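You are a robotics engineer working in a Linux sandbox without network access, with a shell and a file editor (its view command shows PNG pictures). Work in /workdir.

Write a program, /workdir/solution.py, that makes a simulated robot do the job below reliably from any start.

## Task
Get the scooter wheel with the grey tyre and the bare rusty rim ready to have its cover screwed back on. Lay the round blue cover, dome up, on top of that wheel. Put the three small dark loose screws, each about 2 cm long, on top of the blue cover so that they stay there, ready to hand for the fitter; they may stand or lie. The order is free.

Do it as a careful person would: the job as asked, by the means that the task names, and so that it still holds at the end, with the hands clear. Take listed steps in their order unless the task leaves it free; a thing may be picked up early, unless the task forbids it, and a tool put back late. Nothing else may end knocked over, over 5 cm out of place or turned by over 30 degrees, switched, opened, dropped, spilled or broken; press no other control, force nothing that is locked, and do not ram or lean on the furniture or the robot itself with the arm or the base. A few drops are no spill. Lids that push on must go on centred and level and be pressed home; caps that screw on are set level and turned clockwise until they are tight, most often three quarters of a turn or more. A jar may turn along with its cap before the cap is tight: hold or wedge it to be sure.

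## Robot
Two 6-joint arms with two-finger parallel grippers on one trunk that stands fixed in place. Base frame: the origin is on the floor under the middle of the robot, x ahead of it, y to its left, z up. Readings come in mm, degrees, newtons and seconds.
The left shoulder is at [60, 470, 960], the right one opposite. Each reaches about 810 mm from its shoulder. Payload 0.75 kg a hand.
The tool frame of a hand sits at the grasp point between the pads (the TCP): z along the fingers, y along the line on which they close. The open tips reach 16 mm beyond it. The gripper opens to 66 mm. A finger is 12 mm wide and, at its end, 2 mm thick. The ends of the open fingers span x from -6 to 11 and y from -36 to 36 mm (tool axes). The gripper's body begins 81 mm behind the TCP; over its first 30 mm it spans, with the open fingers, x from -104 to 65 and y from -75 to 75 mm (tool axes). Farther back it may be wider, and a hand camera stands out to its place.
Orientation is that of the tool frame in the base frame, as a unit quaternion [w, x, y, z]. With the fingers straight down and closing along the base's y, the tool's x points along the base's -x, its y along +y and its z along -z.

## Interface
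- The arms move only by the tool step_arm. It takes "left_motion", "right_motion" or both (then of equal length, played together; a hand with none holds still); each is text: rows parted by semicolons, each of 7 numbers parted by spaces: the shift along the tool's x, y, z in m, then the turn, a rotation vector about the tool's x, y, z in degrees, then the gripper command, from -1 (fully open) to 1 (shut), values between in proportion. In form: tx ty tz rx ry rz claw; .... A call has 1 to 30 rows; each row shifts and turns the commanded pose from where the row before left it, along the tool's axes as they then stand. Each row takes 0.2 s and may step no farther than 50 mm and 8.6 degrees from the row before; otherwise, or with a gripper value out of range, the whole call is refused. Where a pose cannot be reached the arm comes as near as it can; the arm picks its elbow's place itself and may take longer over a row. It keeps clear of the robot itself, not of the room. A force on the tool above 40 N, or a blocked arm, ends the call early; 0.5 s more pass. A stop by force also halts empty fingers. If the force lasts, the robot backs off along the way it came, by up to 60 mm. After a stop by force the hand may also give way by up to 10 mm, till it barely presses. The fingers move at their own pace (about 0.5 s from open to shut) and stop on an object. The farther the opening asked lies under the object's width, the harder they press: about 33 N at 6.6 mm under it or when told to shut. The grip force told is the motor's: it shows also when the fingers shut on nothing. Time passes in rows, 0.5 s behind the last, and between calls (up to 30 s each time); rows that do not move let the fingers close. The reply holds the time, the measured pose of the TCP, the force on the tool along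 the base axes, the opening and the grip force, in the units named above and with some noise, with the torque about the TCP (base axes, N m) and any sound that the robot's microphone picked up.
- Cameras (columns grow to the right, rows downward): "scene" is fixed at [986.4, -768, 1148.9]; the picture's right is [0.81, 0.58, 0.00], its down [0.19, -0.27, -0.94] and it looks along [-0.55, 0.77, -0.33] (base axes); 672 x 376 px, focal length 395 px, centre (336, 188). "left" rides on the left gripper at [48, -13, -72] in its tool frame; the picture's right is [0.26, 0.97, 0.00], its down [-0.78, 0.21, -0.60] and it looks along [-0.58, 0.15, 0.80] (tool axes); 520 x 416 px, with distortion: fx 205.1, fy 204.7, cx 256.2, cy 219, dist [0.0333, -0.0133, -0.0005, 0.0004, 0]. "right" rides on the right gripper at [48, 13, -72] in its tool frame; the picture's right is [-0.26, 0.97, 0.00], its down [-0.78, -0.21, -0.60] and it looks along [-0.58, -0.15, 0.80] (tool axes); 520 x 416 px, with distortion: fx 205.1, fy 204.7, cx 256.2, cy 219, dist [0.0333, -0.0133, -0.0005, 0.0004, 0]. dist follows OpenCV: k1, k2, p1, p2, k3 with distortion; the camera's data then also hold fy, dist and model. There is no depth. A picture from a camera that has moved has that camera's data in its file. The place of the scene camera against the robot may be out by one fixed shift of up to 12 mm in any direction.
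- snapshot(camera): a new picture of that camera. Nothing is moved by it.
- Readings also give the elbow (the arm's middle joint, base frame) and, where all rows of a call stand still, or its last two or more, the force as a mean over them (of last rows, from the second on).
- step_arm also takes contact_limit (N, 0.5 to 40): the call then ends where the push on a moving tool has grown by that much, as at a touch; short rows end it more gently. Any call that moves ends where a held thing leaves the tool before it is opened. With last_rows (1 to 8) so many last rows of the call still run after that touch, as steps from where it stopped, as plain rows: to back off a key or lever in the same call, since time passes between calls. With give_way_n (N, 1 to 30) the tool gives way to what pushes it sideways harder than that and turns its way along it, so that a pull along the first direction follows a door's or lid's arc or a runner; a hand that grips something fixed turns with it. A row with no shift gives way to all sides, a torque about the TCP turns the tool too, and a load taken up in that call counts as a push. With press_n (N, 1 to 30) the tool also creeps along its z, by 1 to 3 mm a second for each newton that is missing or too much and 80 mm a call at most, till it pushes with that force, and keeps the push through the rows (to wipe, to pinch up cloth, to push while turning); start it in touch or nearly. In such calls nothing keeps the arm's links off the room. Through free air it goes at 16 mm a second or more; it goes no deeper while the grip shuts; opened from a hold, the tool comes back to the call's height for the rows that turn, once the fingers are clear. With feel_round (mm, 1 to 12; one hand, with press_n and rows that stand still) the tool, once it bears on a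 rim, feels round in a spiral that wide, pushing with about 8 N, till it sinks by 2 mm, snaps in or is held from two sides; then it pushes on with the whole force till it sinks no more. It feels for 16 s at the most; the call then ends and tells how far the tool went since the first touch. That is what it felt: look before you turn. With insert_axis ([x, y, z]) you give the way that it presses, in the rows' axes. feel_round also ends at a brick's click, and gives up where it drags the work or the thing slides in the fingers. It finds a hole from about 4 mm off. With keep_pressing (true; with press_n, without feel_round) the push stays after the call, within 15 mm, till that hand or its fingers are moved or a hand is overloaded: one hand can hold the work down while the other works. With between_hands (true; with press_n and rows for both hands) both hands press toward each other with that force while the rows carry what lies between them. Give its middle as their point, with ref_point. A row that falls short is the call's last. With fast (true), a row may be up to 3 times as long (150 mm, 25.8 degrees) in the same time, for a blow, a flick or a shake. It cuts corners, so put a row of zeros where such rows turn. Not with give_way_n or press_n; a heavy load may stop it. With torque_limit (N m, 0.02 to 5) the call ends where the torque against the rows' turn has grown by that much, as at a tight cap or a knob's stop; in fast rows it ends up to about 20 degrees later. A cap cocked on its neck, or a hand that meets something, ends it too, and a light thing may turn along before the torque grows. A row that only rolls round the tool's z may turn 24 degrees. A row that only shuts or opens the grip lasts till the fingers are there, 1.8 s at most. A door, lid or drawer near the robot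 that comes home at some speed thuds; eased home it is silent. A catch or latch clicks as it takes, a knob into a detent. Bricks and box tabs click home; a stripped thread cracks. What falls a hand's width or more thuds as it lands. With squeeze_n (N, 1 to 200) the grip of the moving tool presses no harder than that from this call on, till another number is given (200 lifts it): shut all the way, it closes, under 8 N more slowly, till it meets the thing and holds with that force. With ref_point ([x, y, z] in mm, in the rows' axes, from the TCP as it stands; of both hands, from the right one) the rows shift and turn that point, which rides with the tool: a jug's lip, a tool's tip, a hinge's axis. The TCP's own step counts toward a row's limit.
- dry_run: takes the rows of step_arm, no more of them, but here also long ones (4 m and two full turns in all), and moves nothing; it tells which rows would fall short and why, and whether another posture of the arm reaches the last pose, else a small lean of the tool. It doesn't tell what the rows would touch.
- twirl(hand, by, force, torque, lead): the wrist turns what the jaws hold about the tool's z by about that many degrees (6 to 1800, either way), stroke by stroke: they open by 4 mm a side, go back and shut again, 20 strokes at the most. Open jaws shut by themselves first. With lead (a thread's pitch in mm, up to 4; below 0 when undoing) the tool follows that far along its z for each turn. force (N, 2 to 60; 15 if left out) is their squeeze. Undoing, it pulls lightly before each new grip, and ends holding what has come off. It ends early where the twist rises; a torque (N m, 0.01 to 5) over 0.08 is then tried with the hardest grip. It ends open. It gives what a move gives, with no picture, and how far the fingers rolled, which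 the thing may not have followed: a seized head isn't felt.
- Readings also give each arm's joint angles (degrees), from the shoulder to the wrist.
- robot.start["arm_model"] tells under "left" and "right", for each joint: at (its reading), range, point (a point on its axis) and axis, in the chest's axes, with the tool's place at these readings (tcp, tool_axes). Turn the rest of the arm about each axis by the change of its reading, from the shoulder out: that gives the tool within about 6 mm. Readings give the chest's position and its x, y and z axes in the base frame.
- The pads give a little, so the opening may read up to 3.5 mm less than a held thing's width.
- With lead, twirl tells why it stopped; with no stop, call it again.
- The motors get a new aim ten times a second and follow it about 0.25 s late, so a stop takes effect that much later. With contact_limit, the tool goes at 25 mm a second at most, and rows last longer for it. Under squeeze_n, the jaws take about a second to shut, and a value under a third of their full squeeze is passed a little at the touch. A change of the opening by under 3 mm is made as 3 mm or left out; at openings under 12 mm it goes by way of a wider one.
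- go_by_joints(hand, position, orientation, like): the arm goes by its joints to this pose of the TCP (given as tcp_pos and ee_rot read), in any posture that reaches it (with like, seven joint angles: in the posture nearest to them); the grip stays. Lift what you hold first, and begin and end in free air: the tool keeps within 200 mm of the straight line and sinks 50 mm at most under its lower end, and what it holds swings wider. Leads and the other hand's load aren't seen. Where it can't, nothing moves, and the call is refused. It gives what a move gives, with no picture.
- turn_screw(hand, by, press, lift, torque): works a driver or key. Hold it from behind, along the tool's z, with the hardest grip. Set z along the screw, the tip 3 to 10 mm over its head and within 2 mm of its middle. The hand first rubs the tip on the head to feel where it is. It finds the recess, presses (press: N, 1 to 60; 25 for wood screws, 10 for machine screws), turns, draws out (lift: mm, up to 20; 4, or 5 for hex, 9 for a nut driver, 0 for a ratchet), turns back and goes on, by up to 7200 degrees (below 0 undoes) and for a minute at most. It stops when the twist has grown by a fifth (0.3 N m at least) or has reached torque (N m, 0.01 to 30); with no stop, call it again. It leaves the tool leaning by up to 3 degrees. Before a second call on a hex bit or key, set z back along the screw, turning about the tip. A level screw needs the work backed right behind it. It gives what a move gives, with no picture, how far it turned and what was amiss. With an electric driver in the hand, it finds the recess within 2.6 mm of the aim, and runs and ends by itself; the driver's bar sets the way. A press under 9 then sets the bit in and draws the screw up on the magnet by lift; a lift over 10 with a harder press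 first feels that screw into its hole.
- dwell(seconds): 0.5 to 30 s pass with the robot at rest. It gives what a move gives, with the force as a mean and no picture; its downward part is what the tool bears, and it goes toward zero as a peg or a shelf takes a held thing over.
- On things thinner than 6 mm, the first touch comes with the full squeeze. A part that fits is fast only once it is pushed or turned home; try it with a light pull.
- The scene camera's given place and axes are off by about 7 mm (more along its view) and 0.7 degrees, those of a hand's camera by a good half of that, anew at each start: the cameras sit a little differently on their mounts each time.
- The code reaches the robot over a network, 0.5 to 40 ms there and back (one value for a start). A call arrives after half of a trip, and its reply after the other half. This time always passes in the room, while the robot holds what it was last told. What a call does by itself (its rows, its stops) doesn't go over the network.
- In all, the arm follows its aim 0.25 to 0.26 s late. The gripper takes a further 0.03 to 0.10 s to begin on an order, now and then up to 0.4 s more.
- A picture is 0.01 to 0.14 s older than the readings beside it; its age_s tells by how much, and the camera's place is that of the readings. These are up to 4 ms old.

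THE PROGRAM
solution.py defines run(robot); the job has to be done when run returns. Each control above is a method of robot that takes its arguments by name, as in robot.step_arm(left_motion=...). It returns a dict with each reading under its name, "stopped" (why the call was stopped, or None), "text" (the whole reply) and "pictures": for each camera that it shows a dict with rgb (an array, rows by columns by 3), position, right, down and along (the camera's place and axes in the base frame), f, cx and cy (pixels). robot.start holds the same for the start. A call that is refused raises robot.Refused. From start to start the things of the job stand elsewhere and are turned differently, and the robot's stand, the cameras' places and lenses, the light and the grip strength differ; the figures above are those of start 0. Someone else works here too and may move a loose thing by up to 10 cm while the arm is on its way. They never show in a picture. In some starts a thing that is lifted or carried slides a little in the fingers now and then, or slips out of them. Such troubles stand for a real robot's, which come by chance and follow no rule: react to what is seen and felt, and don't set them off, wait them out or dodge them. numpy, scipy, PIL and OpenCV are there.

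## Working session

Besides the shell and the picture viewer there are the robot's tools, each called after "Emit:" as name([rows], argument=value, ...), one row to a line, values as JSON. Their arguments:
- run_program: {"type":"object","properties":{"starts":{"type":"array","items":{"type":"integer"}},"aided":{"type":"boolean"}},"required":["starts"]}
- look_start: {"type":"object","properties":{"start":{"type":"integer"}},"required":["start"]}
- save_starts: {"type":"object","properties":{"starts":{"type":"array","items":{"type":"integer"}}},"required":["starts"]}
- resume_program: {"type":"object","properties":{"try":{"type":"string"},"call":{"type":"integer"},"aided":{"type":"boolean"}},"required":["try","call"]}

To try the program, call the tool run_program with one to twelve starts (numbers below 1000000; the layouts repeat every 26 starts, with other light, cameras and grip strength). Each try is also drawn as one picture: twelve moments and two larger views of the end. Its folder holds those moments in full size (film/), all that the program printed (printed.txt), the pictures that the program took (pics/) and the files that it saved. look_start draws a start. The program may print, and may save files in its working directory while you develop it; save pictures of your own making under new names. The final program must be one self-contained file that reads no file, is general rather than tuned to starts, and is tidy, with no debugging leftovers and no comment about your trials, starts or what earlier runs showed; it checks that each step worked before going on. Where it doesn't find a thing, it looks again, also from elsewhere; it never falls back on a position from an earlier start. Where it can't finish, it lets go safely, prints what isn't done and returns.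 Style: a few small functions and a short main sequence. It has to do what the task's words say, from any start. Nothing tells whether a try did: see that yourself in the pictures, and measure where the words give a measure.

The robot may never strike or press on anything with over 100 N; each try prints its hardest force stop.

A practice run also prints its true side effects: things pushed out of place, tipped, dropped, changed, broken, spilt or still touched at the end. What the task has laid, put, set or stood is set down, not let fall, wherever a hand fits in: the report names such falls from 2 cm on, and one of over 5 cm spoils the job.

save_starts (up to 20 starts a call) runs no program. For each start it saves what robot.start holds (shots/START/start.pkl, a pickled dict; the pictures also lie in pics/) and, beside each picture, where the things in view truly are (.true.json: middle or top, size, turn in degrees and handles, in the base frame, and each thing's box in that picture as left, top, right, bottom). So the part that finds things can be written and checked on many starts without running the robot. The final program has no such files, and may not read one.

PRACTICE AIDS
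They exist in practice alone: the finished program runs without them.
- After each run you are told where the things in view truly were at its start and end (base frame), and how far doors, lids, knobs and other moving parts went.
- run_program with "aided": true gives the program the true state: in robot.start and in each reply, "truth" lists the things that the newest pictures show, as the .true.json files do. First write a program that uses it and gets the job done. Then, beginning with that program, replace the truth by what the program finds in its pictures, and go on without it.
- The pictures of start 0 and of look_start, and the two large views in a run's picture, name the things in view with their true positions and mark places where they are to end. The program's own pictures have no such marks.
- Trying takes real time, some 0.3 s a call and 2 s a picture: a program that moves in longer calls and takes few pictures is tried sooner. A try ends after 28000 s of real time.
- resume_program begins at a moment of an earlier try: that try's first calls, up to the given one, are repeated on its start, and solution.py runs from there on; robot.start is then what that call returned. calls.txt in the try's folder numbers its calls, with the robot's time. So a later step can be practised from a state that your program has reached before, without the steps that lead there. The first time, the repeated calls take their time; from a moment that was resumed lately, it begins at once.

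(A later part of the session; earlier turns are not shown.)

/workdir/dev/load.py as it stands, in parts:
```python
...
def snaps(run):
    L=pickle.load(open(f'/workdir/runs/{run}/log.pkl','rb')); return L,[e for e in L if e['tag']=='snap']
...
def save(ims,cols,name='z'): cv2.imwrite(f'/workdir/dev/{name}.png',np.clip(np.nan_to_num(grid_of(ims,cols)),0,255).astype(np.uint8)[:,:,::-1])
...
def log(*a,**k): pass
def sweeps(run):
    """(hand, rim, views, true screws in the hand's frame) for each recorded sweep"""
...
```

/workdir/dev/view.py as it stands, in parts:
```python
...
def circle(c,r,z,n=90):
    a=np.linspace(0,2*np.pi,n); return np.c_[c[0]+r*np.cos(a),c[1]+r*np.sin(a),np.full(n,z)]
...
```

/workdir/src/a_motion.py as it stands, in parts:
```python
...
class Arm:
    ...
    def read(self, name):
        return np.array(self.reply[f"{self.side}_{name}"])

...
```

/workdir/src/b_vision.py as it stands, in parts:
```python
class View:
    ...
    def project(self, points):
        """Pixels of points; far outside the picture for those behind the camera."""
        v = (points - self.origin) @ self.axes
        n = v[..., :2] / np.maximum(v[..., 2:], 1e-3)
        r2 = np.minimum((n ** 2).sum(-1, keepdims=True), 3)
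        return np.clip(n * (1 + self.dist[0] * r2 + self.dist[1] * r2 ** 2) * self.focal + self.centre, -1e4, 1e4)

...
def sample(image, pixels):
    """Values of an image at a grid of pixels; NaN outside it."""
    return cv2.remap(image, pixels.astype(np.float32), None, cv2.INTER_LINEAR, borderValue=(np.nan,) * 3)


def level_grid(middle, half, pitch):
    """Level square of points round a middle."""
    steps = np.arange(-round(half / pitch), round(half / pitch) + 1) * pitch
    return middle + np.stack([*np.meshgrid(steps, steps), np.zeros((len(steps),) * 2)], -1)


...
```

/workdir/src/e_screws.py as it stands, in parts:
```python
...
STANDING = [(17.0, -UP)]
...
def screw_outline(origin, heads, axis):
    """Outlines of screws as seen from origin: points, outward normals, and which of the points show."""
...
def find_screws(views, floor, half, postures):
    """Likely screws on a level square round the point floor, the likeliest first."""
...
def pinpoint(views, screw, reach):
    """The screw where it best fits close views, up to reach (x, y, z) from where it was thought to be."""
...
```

```bash
cd /workdir; cat dev/spy.py dev/load.py dev/view.py dev/trace.py dev/e6.py dev/e7.py
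```

```text
# ---- practice-only recorder
import pickle
LOG=[]
class Spy:
    def __init__(s,robot): s._r=robot; s.start=robot.start; s.Refused=robot.Refused; s.last=robot.start; LOG.append(dict(tag='start',r=robot.start))
    def __getattr__(s,name):
        def call(**kw):
            r=getattr(s._r,name)(**kw)
            if name=='snapshot': LOG.append(dict(tag='snap',hand=kw['camera'],r=s.last,pic=r['pictures'][kw['camera']],truth=r.get('truth')))
            elif name!='dry_run':
                s.last=r; LOG.append(dict(tag=name,kw=kw,r=r))
                odd=[l for l in r['text'].split('\n') if any(w in l for w in ('reach','sound','stop','slip','left the','heard'))]
                if odd or r['stopped']: print('   !!',len(LOG)-1,r['time'],r['stopped'],odd)
            return r
        return call
def things(r,name): return [np.array(x['centre']) for x in r['truth'] if x['name']==name]
def tell(r,*names): print('   truth',[(x['name'],x['centre'],x['tilt'],x['yaw']) for x in r.get('truth') or [] if x['name'] in names])
_run=globals().get('run')
def run(robot):
    np.set_printoptions(precision=1,suppress=True,linewidth=200)
    try: (globals().get('experiment') or _run)(Spy(robot))
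    finally: pickle.dump(LOG,open('log.pkl','wb'))
def log(*a,truth=None):
    last=next(e for e in LOG[::-1] if e['tag'] not in ('snap','note'))['r']; T=last.get('truth') or []
    if isinstance(truth,str): T=[t for t in T if t['name']==truth]
    elif truth is not None: T=sorted([t for t in T if t['name']=='cover screw'],key=lambda t:np.linalg.norm(t['centre']-truth))[:1]
    else: T=[]
    print(*[round(float(x),2) if isinstance(x,(float,np.floating)) else x for x in a],*[f"| {[int(c) for c in t['centre']]} tilt {t['tilt']}" for t in T])
def note(what,hand,*a): LOG.append(dict(tag='note',what=what,offset=hand.offset.copy(),lens=hand.lens.copy(),a=[x.centre if isinstance(x,Disc) else x for x in a]))
import glob,pickle,json,sys,time
exec(''.join(open(f).read() for f in sorted(glob.glob('/workdir/src/[a-y]*.py'))))
np.set_printoptions(precision=1,suppress=True,linewidth=200,sign=' ')
def snaps(run):
    L=pickle.load(open(f'/workdir/runs/{run}/log.pkl','rb')); return L,[e for e in L if e['tag']=='snap']
def grid_of(ims,cols):
    h=max(i.shape[0] for i in ims); w=max(i.shape[1] for i in ims)
    ims=[cv2.copyMakeBorder(i,0,h-i.shape[0],0,w-i.shape[1],0) for i in ims]
    while len(ims)%cols: ims.append(np.zeros_like(ims[0]))
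    return np.vstack([np.hstack(ims[i:i+cols]) for i in range(0,len(ims),cols)])
def save(ims,cols,name='z'): cv2.imwrite(f'/workdir/dev/{name}.png',np.clip(np.nan_to_num(grid_of(ims,cols)),0,255).astype(np.uint8)[:,:,::-1])
def dots(im,uv,col=(255,0,0),sc=1):
    for u,v in np.atleast_2d(uv): cv2.circle(im,(int(round((u+.5)*sc-.5)),int(round((v+.5)*sc-.5))),1,col,-1)
class Fake:
    def __init__(s,L): s.start=L[0]['r']
    def snapshot(s,camera): return dict(pictures={camera:s.pic})
def shot(H,e):
    H.robot.pic=e['pic']; H.reply=e['r']; return H.snapshot()
def things(r,name): return [np.array(x['centre']) for x in r['truth'] if x['name']==name]
def log(*a,**k): pass
def sweeps(run):
    """(hand, rim, views, true screws in the hand's frame) for each recorded sweep"""
    L,S=snaps(run); H=Hand(Fake(L),'right'); out=[]
    for i,e in enumerate(L):
        if e['tag']=='note' and e['what']=='sweep':
            H.lens,H.offset=e['lens'],e['offset']; j=next((j for j in range(i+1,len(L)) if L[j]['tag']=='note'),len(L))
            V=[H.cleared(shot(H,x)) for x in L[i:j] if x['tag']=='snap']; rim=e['a'][0]
            W=things(L[0]['r'],'scooter wheel')[0]; T={}
            for x in L[i:j+2]:
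                for t in x.get('truth') or []:
                    if t['name']=='cover screw': T[tuple(t['centre'])]=t['tilt']
            out.append((H,rim,V,[(np.array(c)+rim-W-[0,0,41],t) for c,t in T.items()]))
    return out
import sys,pickle,cv2,numpy as np
def proj(pic,P):
    A=np.array([pic['right'],pic['down'],pic['along']]); v=(np.atleast_2d(P)-pic['position'])@A.T
    K=np.array([[pic['f'],0,pic['cx']],[0,pic.get('fy',pic['f']),pic['cy']],[0,0,1]])
    return cv2.projectPoints(v,np.zeros(3),np.zeros(3),K,np.array(pic.get('dist',np.zeros(5)),float))[0][:,0],v[:,2]
def circle(c,r,z,n=90):
    a=np.linspace(0,2*np.pi,n); return np.c_[c[0]+r*np.cos(a),c[1]+r*np.sin(a),np.full(n,z)]
def grid(ims,cols):
    h=max(i.shape[0] for i in ims); w=max(i.shape[1] for i in ims)
    ims=[cv2.copyMakeBorder(i,0,h-i.shape[0],0,w-i.shape[1],0) for i in ims]
    while len(ims)%cols: ims.append(np.zeros_like(ims[0]))
    return np.vstack([np.hstack(ims[i:i+cols]) for i in range(0,len(ims),cols)])
if __name__=='__main__':
    L=pickle.load(open(f'runs/{sys.argv[1]}/log.pkl','rb')); S=[e for e in L if e['tag']=='snap']
    idx=eval(sys.argv[2]); cols=int(sys.argv[3]); sc=float(sys.argv[4]) if len(sys.argv)>4 else 1
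    ims=[]
    for i in idx:
        e=S[i]; im=cv2.resize(e['pic']['rgb'],None,fx=sc,fy=sc,interpolation=cv2.INTER_CUBIC if sc>1 else cv2.INTER_AREA)
        for t in (e.get('truth') or []) if len(sys.argv)<6 else []:
            c=np.array(t['centre'])
            P={'cover screw':[c+[0,0,8]],'wheel cover':circle(c,133.5,c[2]-10),'scooter wheel':circle(c,128,805)}.get(t['name'])
            if P is None: continue
            uv,z=proj(e['pic'],np.array(P))
            for (u,v),zz in zip(uv,z):
                if zz>10 and abs(u)<2000 and abs(v)<2000: cv2.circle(im,(int(u*sc),int(v*sc)),1,(255,0,0),-1)
        cv2.putText(im,str(i),(5,20),0,.7,(255,255,0),2); ims.append(im)
    cv2.imwrite('dev/z.png',grid(ims,cols)[:,:,::-1])
exec(open('/workdir/dev/load.py').read())
def trace(run,a=None,b=None,side='right',name='cover screw'):
    L,S=snaps(run); was=None
    if a is None:
        a=next(i for i,e in enumerate(L) if any(t['name']==name and t['tilt']>20 for t in (e.get('r') or {}).get('truth') or [])); b=a+1; a-=8
    for i in range(a,b):
        e=L[i]
        if e['tag'] in('snap','note'): continue
        r=e['r']; T=[(*[int(x) for x in t['centre']],t['tilt']) for t in r.get('truth') or [] if t['name']==name]
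        print(i,r['time'],e['tag'][:4],e.get('kw',{}).get(side+'_motion','').count(';')+1,np.array(r[side+'_tcp_pos']),np.array(r[side+'_joint angles'])[[0,1,3,4,5,6]].round(),r[side+'_finger_gap'],r['stopped'] or '',T if T!=was else ''); was=T
if __name__=='__main__':
    for run in sys.argv[1:]: print(run); trace(run)
def experiment(robot):
    left, right = Hand(robot,'left'), Hand(robot,'right')
    scene=View(robot.start['pictures']['scene'])
    cover, rim = (fit_disc(scene, search_disc(scene,d)) for d in (COVER,RIM))
    rim=survey_wheel(right,rim); take_cover(left,cover); laid=lay_cover(left,right,rim)
    inspect=right.pose()
    W=things(robot.start,'scooter wheel')[0]; shift=rim.centre-W-[0,0,41]
    note('sweep',right,rim); views=sweep(right,rim,-340); note('swept',right,rim)
    floor=rim.centre+[0,-340,-WHEEL_HEIGHT]
    found=find_screws(views,floor,260,STANDING); robot.snapshot(camera='scene'); right.grip(66,1)
    T=things(robot.last,'cover screw')
    print('found',[(round(float(s.likeness),2),int(min(np.linalg.norm(s.head-shift-t-[0,0,7]) for t in T))) for s in found[:6]])
    yaw=yaw_of(rim.centre-right.shoulder); pat=int(abs(robot.start['right_tcp_pos'][2]*10))%3
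    cy=[t['yaw'] for t in robot.last['truth'] if t['name']=='wheel cover'][0]+90
    spots=[[11*heading(cy),-11*heading(cy)+30*heading(cy+90),-11*heading(cy)-30*heading(cy+90)],[25*heading(yaw),0*UP,-25*heading(yaw)],[19*heading(yaw+a) for a in (60,-60,180)]][pat]
    found=sorted(found[:3],key=lambda s:s.head[0]); print('pattern',pat)
    for k,s in enumerate(found):
        spot=laid.centre*[1,1,0]+spots[k]+UP*(rim.centre[2]+DOME_HEIGHT)
        gy,lean=choose_grasp(right,s,spot,rim,found[k+1:]); print('screw',k,round(gy),lean)
        note('pick',right,s.head); foot=pick_screw(right,s,gy,lean,rim)
        if foot is not None and k==2:
            right.move(s.head+[0,0,25]); right.grip(40); right.move(s.head+[0,0,150])
            note('sweep',right,rim); views=sweep(right,rim,-340); note('swept',right,rim)
            f=find_screws(views,floor,260,STANDING+LYING); robot.snapshot(camera='scene'); right.grip(66,1); T=things(robot.last,'cover screw')
            print('found',[(round(float(s.likeness),2),s.height,int(min(np.linalg.norm(s.head-shift-t) for t in T))) for s in f[:4]])
            s=f[0]; gy,lean=choose_grasp(right,s,spot,rim,[]); print('screw',k,round(gy),lean,round(yaw_of(s.axis)))
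            note('pick',right,s.head); foot=pick_screw(right,s,gy,lean,rim)
        if foot is not None: set_screw(right,foot,spot,lean)
    right.opening=66; right.move(*inspect); note('inspect',right,rim); right.look()
def experiment(robot):
    right = Hand(robot,'right')
    scene=View(robot.start['pictures']['scene'])
    rim = fit_disc(scene, search_disc(scene,RIM))
    rim=survey_wheel(right,rim)
    W=things(robot.start,'scooter wheel')[0]; shift=rim.centre-W-[0,0,41]
    note('sweep',right,rim); sweep(right,rim,-290); note('swept',right,rim); right.grip(66,1); right.move(right.pose()[0]+UP*80+[-100,0,0]); robot.snapshot(camera='scene'); right.grip(66,1)
    def screws():
        T={}
        for e in LOG[::-1][:60]:
            for t in e.get('truth') or []:
                if t['name']=='cover screw' and len(T)<3 and all(np.linalg.norm(np.array(k)-t['centre'])>25 for k in T): T[tuple(t['centre'])]=t
        return [Screw(np.array(c)+shift+[0,0,7],17,-UP,1) for c in T]
    S=sorted(screws(),key=lambda s:-np.linalg.norm(s.head-rim.centre)); spot=rim.centre+UP*18
    def hover(s,R,yaw):
        right.opening=26; right.move(s.head*[1,1,0]+UP*(rim.centre[2]+80),R); note('hover',right,rim,s.head)
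        for sh in (40*R[:,1]+100*UP-10*heading(yaw),-40*R[:,1]+100*UP-10*heading(yaw),55*UP-10*heading(yaw),25*UP-8*R[:,2]):
            right.move(s.head+sh,R); right.look()
        note('hovered',right); right.move(s.head*[1,1,0]+UP*(rim.centre[2]+80),R)
    for k,s in enumerate(S):
        gy,lean=choose_grasp(right,s,spot,rim,[o for o in S if o is not s]); R=attitude(gy,lean); print(round(gy),lean,right.inverse(s.head,R,DOWNWARD)[0])
        hover(s,R,gy)
    s=S[0]; gy,lean=choose_grasp(right,s,spot,rim,S[1:])
    if pick_screw(right,s,gy,lean,rim) is not None:
        right.grip(40); right.move(right.pose()[0]+UP*30); right.look(); right.grip(40,10); log('dropped',truth=s.head)
        note('sweep',right,rim); sweep(right,rim,-290); note('swept',right,rim)
        T=[t for e in LOG[::-1][:22] for t in e.get('truth') or [] if t['name']=='cover screw' and t['tilt']>20]
        if T:
            s=Screw(np.array(T[0]['centre'])+shift,17,-UP,1); print(T[0]); gy,lean=choose_grasp(right,s,spot,rim,S[1:]); s.head=s.head+UP*6; hover(s,attitude(gy,lean),gy)
```

```bash
cd /workdir; cat dev/t13.py; echo ------; cat dev/t14.py; echo -----; cat dev/t12.py; ls runs/010_start2 runs/010_start2/* | head -60; cat runs/010_start2/printed.txt; nproc
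```

```text
exec(open('/workdir/dev/load.py').read())
# pixel observations of true screws in sweep and hover views
OBS={}
for run in [f'011_start{s}' for s in (1,2,3,4,6,8,9,10)]:
    L,S=snaps(run); H=Hand(Fake(L),'right'); N=next(e for e in L if e['tag']=='note'); H.lens,H.offset=N['lens'],N['offset']
    shift=N['a'][0]-things(L[0]['r'],'scooter wheel')[0]-[0,0,41]; obs=[]
    for e in S[3:]:
        if e['hand']!='right': continue
        v=H.cleared(shot(H,e))
        for t in e.get('truth') or []:
            if t['name']!='cover screw' or t['tilt']>5 or t['centre'][2]>732: continue
            h=np.array(t['centre'])+[0,0,7]; G=level_grid(h+shift,14,.5); s=np.nan_to_num(screw_likeness(v,G,-UP))
            if s.max()>.8: obs.append((v.joints,v.project(G.reshape(-1,3)[s.argmax()]),h))
    OBS[run]=obs
pickle.dump(OBS,open('dev/obs.pkl','wb')); print({k:len(v) for k,v in OBS.items()})
------
src=open('/workdir/dev/load.py').read(); exec(src)
OBS=pickle.load(open('dev/obs.pkl','rb'))
code=open('src/c_hand.py').read()
for pri in ([1,1,1,.3,.3,.3],[5,5,5,.3,.3,.3],[20,20,20,.5,.5,.5],[20,20,20,2,1,1],[20,5,5,2,2,2],None):
    exec(code.replace('[1, 1, 1, 0.3, 0.3, 0.3]',str(pri or [5,5,5,.3,.3,.3]))); out=[]
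    for run,obs in OBS.items():
        L,S=snaps(run); H=Hand(Fake(L),'right'); N=next(e for e in L if e['tag']=='note'); H.lens=N['lens']
        W=things(L[0]['r'],'scooter wheel')[0]+[0,0,41]
        V=[H.cleared(shot(H,e)) for e in S[:3]]; rim=H.calibrate([(v,fit_disc(v,replace(RIM,centre=W,normal=UP),40)) for v in V]); v=V[0]
        def res(x):
            o=[]
            for q,uv,h in obs:
                v.joints=q; w=H.placed(v,x[3:9] if len(x)>3 else None); r=w.rays(uv); d=h+x[:3]-w.origin; o.append(d-r*(d@r))
            return np.concatenate(o+[x[3:]*.3])
        r=least_squares(res,np.r_[rim.centre-W,H.offset] if pri is None else rim.centre-W,loss='soft_l1')
        out.append(np.sqrt((r.fun[:3*len(obs)]**2).mean()*3))
        if pri is None: print(run,H.offset,r.x[3:],r.x[:3],rim.centre-W)
        elif pri[0]>=5: out.append(r.x[2]-(rim.centre-W)[2])
    print(pri,np.array(out))
-----
exec(open('/workdir/dev/load.py').read()); exec(open('dev/m.py').read())
L,S=snaps('009_start0'); N=[e for e in L if e['tag']=='note'][0]; H=Hand(Fake(L),'right'); H.lens=N['lens']; H.offset=N['offset']
W=things(L[0]['r'],'scooter wheel')[0]; shift=N['a'][0]-W-[0,0,41]; T=sorted(things(L[0]['r'],'cover screw'),key=lambda s:s[0]); ims=[]
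for k in range(3):
    V=[H.cleared(shot(H,S[20+12*k+i])) for i in range(5)]; G=cube(T[k]+shift+[0,0,7],(8,8,6),.7); t=time.time()
    sc=np.array([likeness(v,G,-UP) for v in V]); tot=np.nan_to_num(sc[:3]).mean(0); h=G[tot.argmax()]; print(k,h-T[k]-shift,sc[:,tot.argmax()].round(2).tolist(),time.time()-t)
    for v in V:
        g=cube(h,(5,5,0),.25); s=np.nan_to_num(likeness(v,g,-UP)); b=g[s.argmax()]; print('   ',b-h,s.max().round(2))
        uv=v.project(b); im=cv2.resize(np.nan_to_num(v.rgb).astype(np.uint8),None,fx=4,fy=4,interpolation=cv2.INTER_CUBIC); dots(im,v.project(likeness(v,b[None],-UP,show=True)),sc=4)
        im=cv2.copyMakeBorder(im,200,200,200,200,0); u,w=(uv*4).astype(int)+200; ims.append(im[w-170:w+90,u-130:u+130])
save(ims,5)
runs/010_start2/calls.txt
runs/010_start2/film.png
runs/010_start2/log.pkl
runs/010_start2/printed.txt
runs/010_start2/solution.py

runs/010_start2:
calls.txt
film
film.png
log.pkl
pics
printed.txt
solution.py

runs/010_start2/film:
00_0s.png
01_18s.png
02_29s.png
03_47s.png
04_66s.png
05_83s.png
06_94s.png
07_108s.png
08_131s.png
09_156s.png
10_176s.png
11_202s.png

runs/010_start2/pics:
000_left.json
000_left.png
000_right.json
000_right.png
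000_scene.json
000_scene.png
003_right.json
003_right.png
006_right.json
006_right.png
008_right.json
008_right.png
012_left.json
012_left.png
014_left.json
014_left.png
019_left.json
019_left.png
021_left.json
021_left.png
024_left.json
024_left.png
036_right.json
036_right.png
044_right.json
044_right.png
051_right.json
051_right.png
064_right.json
064_right.png
lens 0.44 [-5.   1.1  2. ]
offset [ 0.   0.1  0.7  3.  -1.4  2. ] [464.9 -59.2 808.5] 0.75 [93, 75, 85]
lens 0.77 [-6.5 -2.2  2.2]
offset [-0.   0.9 -1.3 -2.8  1.6 -0.6] [506.  251.3 895. ] 0.86 [85, 88]
offset [-0.  -1.   2.1 -1.4  1.6 -3.5] [496.7 252.8 886.9] 0.57 [76, 75, 55]
gap 4.8
lifted 5.3 | [500, 240, 933] tilt 4
carried 5.5 0.78 | [461, -74, 921] tilt 5
held [2.1 0.8 0.9] 17.7 5.5 | [482, -77, 881] tilt 18
held [-0.2 -0.2 -0.5] 18.0 5.5 | [480, -78, 862] tilt 18
laid [ 1.9  3.7 -3.8] 0.4 0.84 | [469, -67, 817] tilt 0
found [(0.87, 8), (0.74, 7), (0.62, 170), (0.62, 169), (0.61, 239), (0.59, 241)]
pattern 0
screw 0 9 20
  pinpoint [-2.  4. -6.] 0.96 | [345, -319, 730] tilt 0
  grip [-3.  -0.4  0. ] 0.99 [0.5 0.3 0.9] 8.7 | [345, -317, 730] tilt 3
  down 16 [ 0.9  0.1 -7. ] 8.7 | [479, -68, 837] tilt 2
  open [ 0.3  0.1 -7.9] | [479, -68, 837] tilt 1
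  left | [479, -68, 837] tilt 1
screw 1 8 20
  pinpoint [ 0.4 -0.3 -2.7] 0.9 | [466, -419, 730] tilt 0
  grip [-1.3 -0.3  0. ] 0.94 [-0.1 -0.1  0.6] 10.6 | [467, -419, 730] tilt 0
  down 16 [ 1.4  1.7 -6.3] 10.6 | [456, -39, 836] tilt 4
  open [ 0.7  1.6 -8.5] | [455, -38, 835] tilt 6
  left | [455, -38, 835] tilt 6
screw 2 103 20
  pinpoint [-3.  -2.7  4.7] 0.54 | [420, -310, 730] tilt 0
2
```

View /workdir/start0/pics/000_scene.png

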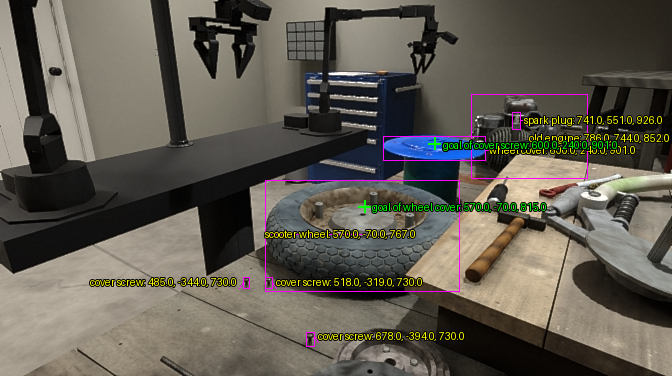

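```bash
cd /workdir; python -c "
exec(open('dev/load.py').read())
for r in ('009_start0','010_start2','010_start3'):
    L,S=snaps(r); print(r,len(S),[(i,e['hand'][0],int(e['r']['right_tcp_pos'][1]),int(e['r']['right_tcp_pos'][2])) for i,e in enumerate(S)][-30:])
print(L[0]['r']['arm_model']['right']['range'])
"; python dev/view.py 009_start0 "[-1,-2,-3,-4,-5,-6]" 3 1 n
```

```text
009_start0 57 [(27, 'r', -38, 893), (28, 'r', -38, 864), (29, 'r', -38, 861), (30, 'r', -37, 860), (31, 'r', -42, 922), (32, 'r', -280, 850), (33, 'r', -353, 840), (34, 'r', -321, 798), (35, 'r', -320, 772), (36, 'r', -321, 747), (37, 'r', -321, 746), (38, 'r', -321, 777), (39, 'r', -99, 892), (40, 'r', -97, 863), (41, 'r', -96, 853), (42, 'r', -97, 847), (43, 'r', -102, 903), (44, 'r', -354, 841), (45, 'r', -437, 842), (46, 'r', -398, 803), (47, 'r', -396, 770), (48, 'r', -397, 742), (49, 'r', -397, 742), (50, 'r', -397, 773), (51, 'r', -91, 894), (52, 'r', -93, 860), (53, 'r', -89, 849), (54, 'r', -88, 849), (55, 'r', -94, 913), (56, 'r', -131, 959)]
010_start2 38 [(8, 'r', -165, 1024), (9, 'r', -165, 1025), (10, 'r', -165, 1025), (11, 'r', -165, 1027), (12, 'r', -407, 861), (13, 'r', -407, 861), (14, 'r', -407, 861), (15, 'r', -407, 860), (16, 'r', -407, 861), (17, 'r', -409, 862), (18, 'r', -409, 862), (19, 's', -409, 862), (20, 'r', -278, 844), (21, 'r', -359, 841), (22, 'r', -319, 795), (23, 'r', -311, 767), (24, 'r', -309, 743), (25, 'r', -61, 866), (26, 'r', -59, 887), (27, 'r', -377, 840), (28, 'r', -454, 839), (29, 'r', -413, 794), (30, 'r', -412, 768), (31, 'r', -412, 744), (32, 'r', -36, 867), (33, 'r', -36, 890), (34, 'r', -273, 841), (35, 'r', -258, 836), (36, 'r', -264, 793), (37, 'r', -167, 1023)]
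010_start3 22 [(0, 'r', -115, 1045), (1, 'r', -42, 954), (2, 'r', -72, 1004), (3, 'l', -72, 1004), (4, 'l', -72, 1004), (5, 'l', -73, 1005), (6, 'l', -73, 1005), (7, 'l', -73, 1005), (8, 'r', -74, 1008), (9, 'r', -74, 1009), (10, 'r', -74, 1009), (11, 'r', -74, 1010), (12, 'r', -308, 861), (13, 'r', -310, 859), (14, 'r', -310, 859), (15, 'r', -311, 860), (16, 'r', -312, 859), (17, 'r', -311, 860), (18, 'r', -309, 862), (19, 's', -309, 862), (20, 'r', -186, 841), (21, 'r', -252, 838)]
[[-175.0, 175.0], [-104.0, 70.0], [0.0, 0.0], [2.0, 178.0], [-175.0, 175.0], [-105.0, 126.0], [-175.0, 175.0]]
```

View /workdir/dev/z.png

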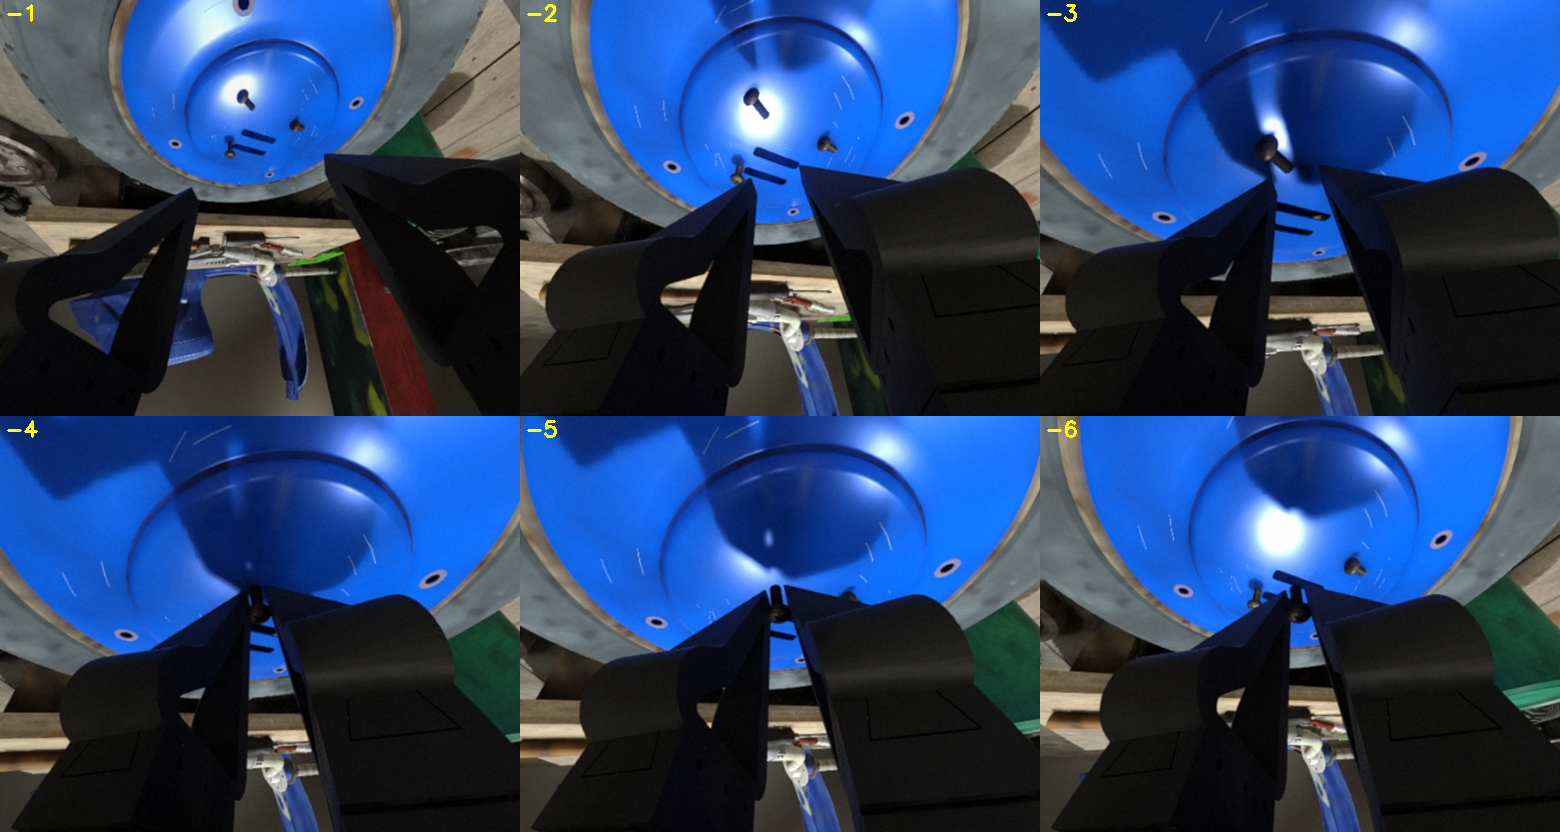

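```bash
cd /workdir; cat > dev/t15.py <<'E'
exec(open('/workdir/dev/load.py').read())
ims=[]
for run in [f'011_start{s}' for s in (1,2,3,4,6,8,9,10)]:
    SW=sweeps(run)
    for n,(H,rim,V,T) in enumerate(SW):
        for c,t in T:
            if n and t<20: continue
            vs=sorted([v for v in V if np.isfinite(sample(v.rgb,v.project(c)[None,None])).all()],key=lambda v:np.linalg.norm(v.origin-c))[:2]
            for v in vs:
                u,w=(v.project(c)).astype(int)+40; im=cv2.copyMakeBorder(np.nan_to_num(v.rgb),40,40,40,40,0)[w-28:w+28,u-28:u+28]
                im=cv2.resize(im,None,fx=2.5,fy=2.5,interpolation=cv2.INTER_CUBIC); im=np.clip(255*(np.clip(im,0,255)/255)**.8,0,255).astype(np.uint8); cv2.putText(im,run[9:],(2,14),0,.5,(255,255,0),1); ims.append(im)
save(ims,12)
E
python dev/t15.py
```

```text
(no output)
```

View /workdir/dev/z.png

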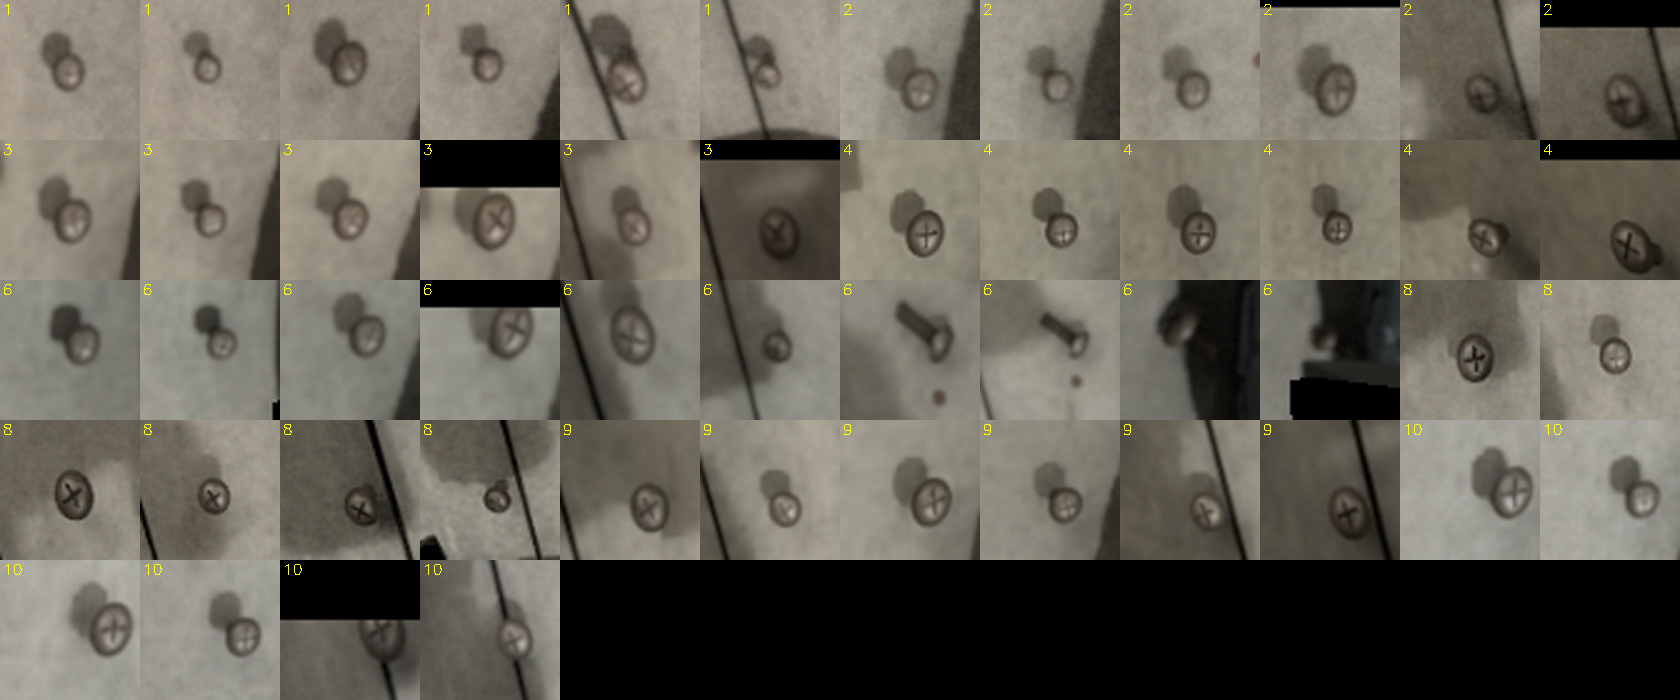

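```bash
cd /workdir; cat > dev/t16.py <<'E'
exec(open('/workdir/dev/load.py').read())
def redness(view,s):
    red=cv2.GaussianBlur(np.log((view.rgb[...,0]+8)/(view.rgb[...,1]+8)),(0,0),1.0)
    p,n,shown=screw_outline(view.origin,s.head[None],s.axis)
    o,i=(sample(red,view.project(p+k*n))[shown] for k in (3,-1.2))
    return np.nanmean(i-o) if np.isfinite(i-o).mean()>.7 else np.nan
import warnings; warnings.simplefilter('ignore')
for run in [f'011_start{s}' for s in (1,2,3,4,6,8,9,10)]:
    for n,(H,rim,V,T) in enumerate(sweeps(run)):
        t=time.time(); F=find_screws(V,rim+[0,-320,-88],220,STANDING); out=[]
        for s in F[:7]:
            if np.linalg.norm((s.head-rim)[:2])<212: continue
            d=min(np.linalg.norm((s.head-c)[:2]) for c,_ in T); r=[]
            for v in V:
                if np.linalg.norm(v.origin-s.head)>260: continue
                q=pinpoint([v],s,(3,3,0)); r.append((q.likeness,redness(v,q)))
            r=np.array(r); r=r[np.isfinite(r[:,1])]
            out.append(f"{'T' if d<16 else 'f'} {s.likeness:.2f} {np.mean(r[:,0]):.2f} {100*np.mean(r[:,1]):.1f}({len(r)})")
        print(run[4:],n,round(time.time()-t),' | '.join(out))
E
python dev/t16.py
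```

```text
Traceback (most recent call last):
  File "/workdir/dev/t16.py", line 17, in <module>
    r=np.array(r); r=r[np.isfinite(r[:,1])]
                                   ~^^^^^
IndexError: too many indices for array: array is 1-dimensional, but 2 were indexed
```

```bash
cd /workdir; sed -i 's/r=np.array(r); r=/r=np.array(r).reshape(-1,2); r=/' dev/t16.py; python dev/t16.py
```

```text
start1 0 1 T 0.88 0.98 5.0(4) | T 0.86 0.94 2.8(4) | f 0.74 0.86 1.7(2) | f 0.71 nan nan(0) | f 0.67 0.68 1.4(2) | f 0.65 0.84 3.5(2) | f 0.65 0.87 2.9(1)
start1 1 1 T 0.88 0.98 4.5(4) | T 0.86 0.97 3.5(4) | f 0.71 0.86 2.3(2) | T 0.69 0.79 2.8(3) | f 0.68 0.73 1.8(2) | f 0.67 0.74 3.7(2) | f 0.63 0.72 1.6(1)
start2 0 2 T 0.91 0.99 4.6(4) | T 0.87 0.95 4.1(4) | T 0.73 0.82 3.1(4) | f 0.65 0.81 -1.2(2) | f 0.64 0.78 2.0(2)
start2 1 2 T 0.91 0.98 4.7(4) | T 0.86 0.95 4.8(4) | T 0.72 0.81 3.2(4) | f 0.67 0.81 2.5(2) | f 0.67 0.80 1.8(2)
start3 0 2 T 0.90 0.98 5.0(5) | T 0.86 0.94 4.2(4) | T 0.76 0.94 4.4(5) | f 0.74 0.98 2.8(1) | f 0.71 nan nan(0) | f 0.66 0.70 1.5(3)
start3 1 2 T 0.90 0.97 4.9(4) | T 0.87 0.94 4.1(4) | T 0.82 0.92 4.3(4) | f 0.70 0.98 2.9(1) | f 0.69 nan nan(0) | f 0.64 0.71 1.4(3) | f 0.63 0.74 2.2(2)
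start4 0 2 T 0.93 1.00 5.8(4) | T 0.90 1.00 5.8(3) | T 0.85 0.96 5.3(3) | f 0.63 nan nan(0) | f 0.62 0.62 0.8(2)
start6 0 1 T 0.90 0.97 4.0(4) | T 0.87 0.96 3.9(4) | T 0.85 0.95 3.2(4) | f 0.65 nan nan(0) | f 0.64 0.68 1.4(2)
start6 1 1 T 0.85 0.95 3.1(4) | T 0.68 0.84 1.7(3) | f 0.66 0.69 1.1(2) | f 0.63 nan nan(0) | f 0.62 nan nan(0)
start8 0 1 T 0.92 0.99 5.3(4) | T 0.92 1.00 4.9(4) | T 0.82 0.95 5.7(3) | f 0.67 0.73 3.4(2) | f 0.65 nan nan(0)
start8 1 2 T 0.93 1.00 5.1(4) | T 0.91 1.00 4.7(4) | T 0.75 0.89 5.6(3) | f 0.70 0.94 3.5(1) | f 0.65 0.70 1.3(3) | f 0.64 0.67 1.3(3)
start9 0 2 T 0.92 0.98 4.1(4) | T 0.91 0.98 5.5(4) | T 0.65 0.74 0.8(5) | f 0.64 nan nan(0) | f 0.62 0.67 1.2(3)
start10 0 2 T 0.91 0.99 5.0(4) | T 0.86 0.97 4.0(4) | T 0.63 0.79 2.5(4) | f 0.62 0.79 3.2(2) | f 0.61 0.71 0.0(3) | f 0.60 0.76 0.8(2)
```

```bash
cd /workdir; cat > dev/t17.py <<'E'
exec(open('/workdir/dev/load.py').read())
ims=[]
for run,n in [('011_start1',0),('011_start3',0),('011_start9',0),('011_start10',0)]:
    H,rim,V,T=sweeps(run)[n]; F=find_screws(V,rim+[0,-320,-88],220,STANDING)
    G=level_grid(rim+[0,-320,-71],260,.65); acc=np.full(G.shape,np.nan,np.float32); best=np.full(G.shape[:2],1e9)
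    for v in V:
        im=sample(v.rgb,v.project(G)); d=np.linalg.norm(G-v.origin,axis=-1); ok=np.isfinite(im[...,0])&(d<best); acc[ok]=im[ok]; best[ok]=d[ok]
    im=np.nan_to_num(acc).astype(np.uint8)
    for s in F[:8]:
        uv=((s.head-G[0,0])[:2]/.65).astype(int); cv2.circle(im,uv,20,(255,0,0),1); cv2.putText(im,f'{s.likeness:.2f}',uv+[20,0],0,.5,(255,255,0),1)
    for c,t in T: cv2.circle(im,((c-G[0,0])[:2]/.65).astype(int),26,(0,255,0),1)
    ims.append(im[60:700])
save(ims,2)
E
python dev/t17.py
```

```text
(no output)
```

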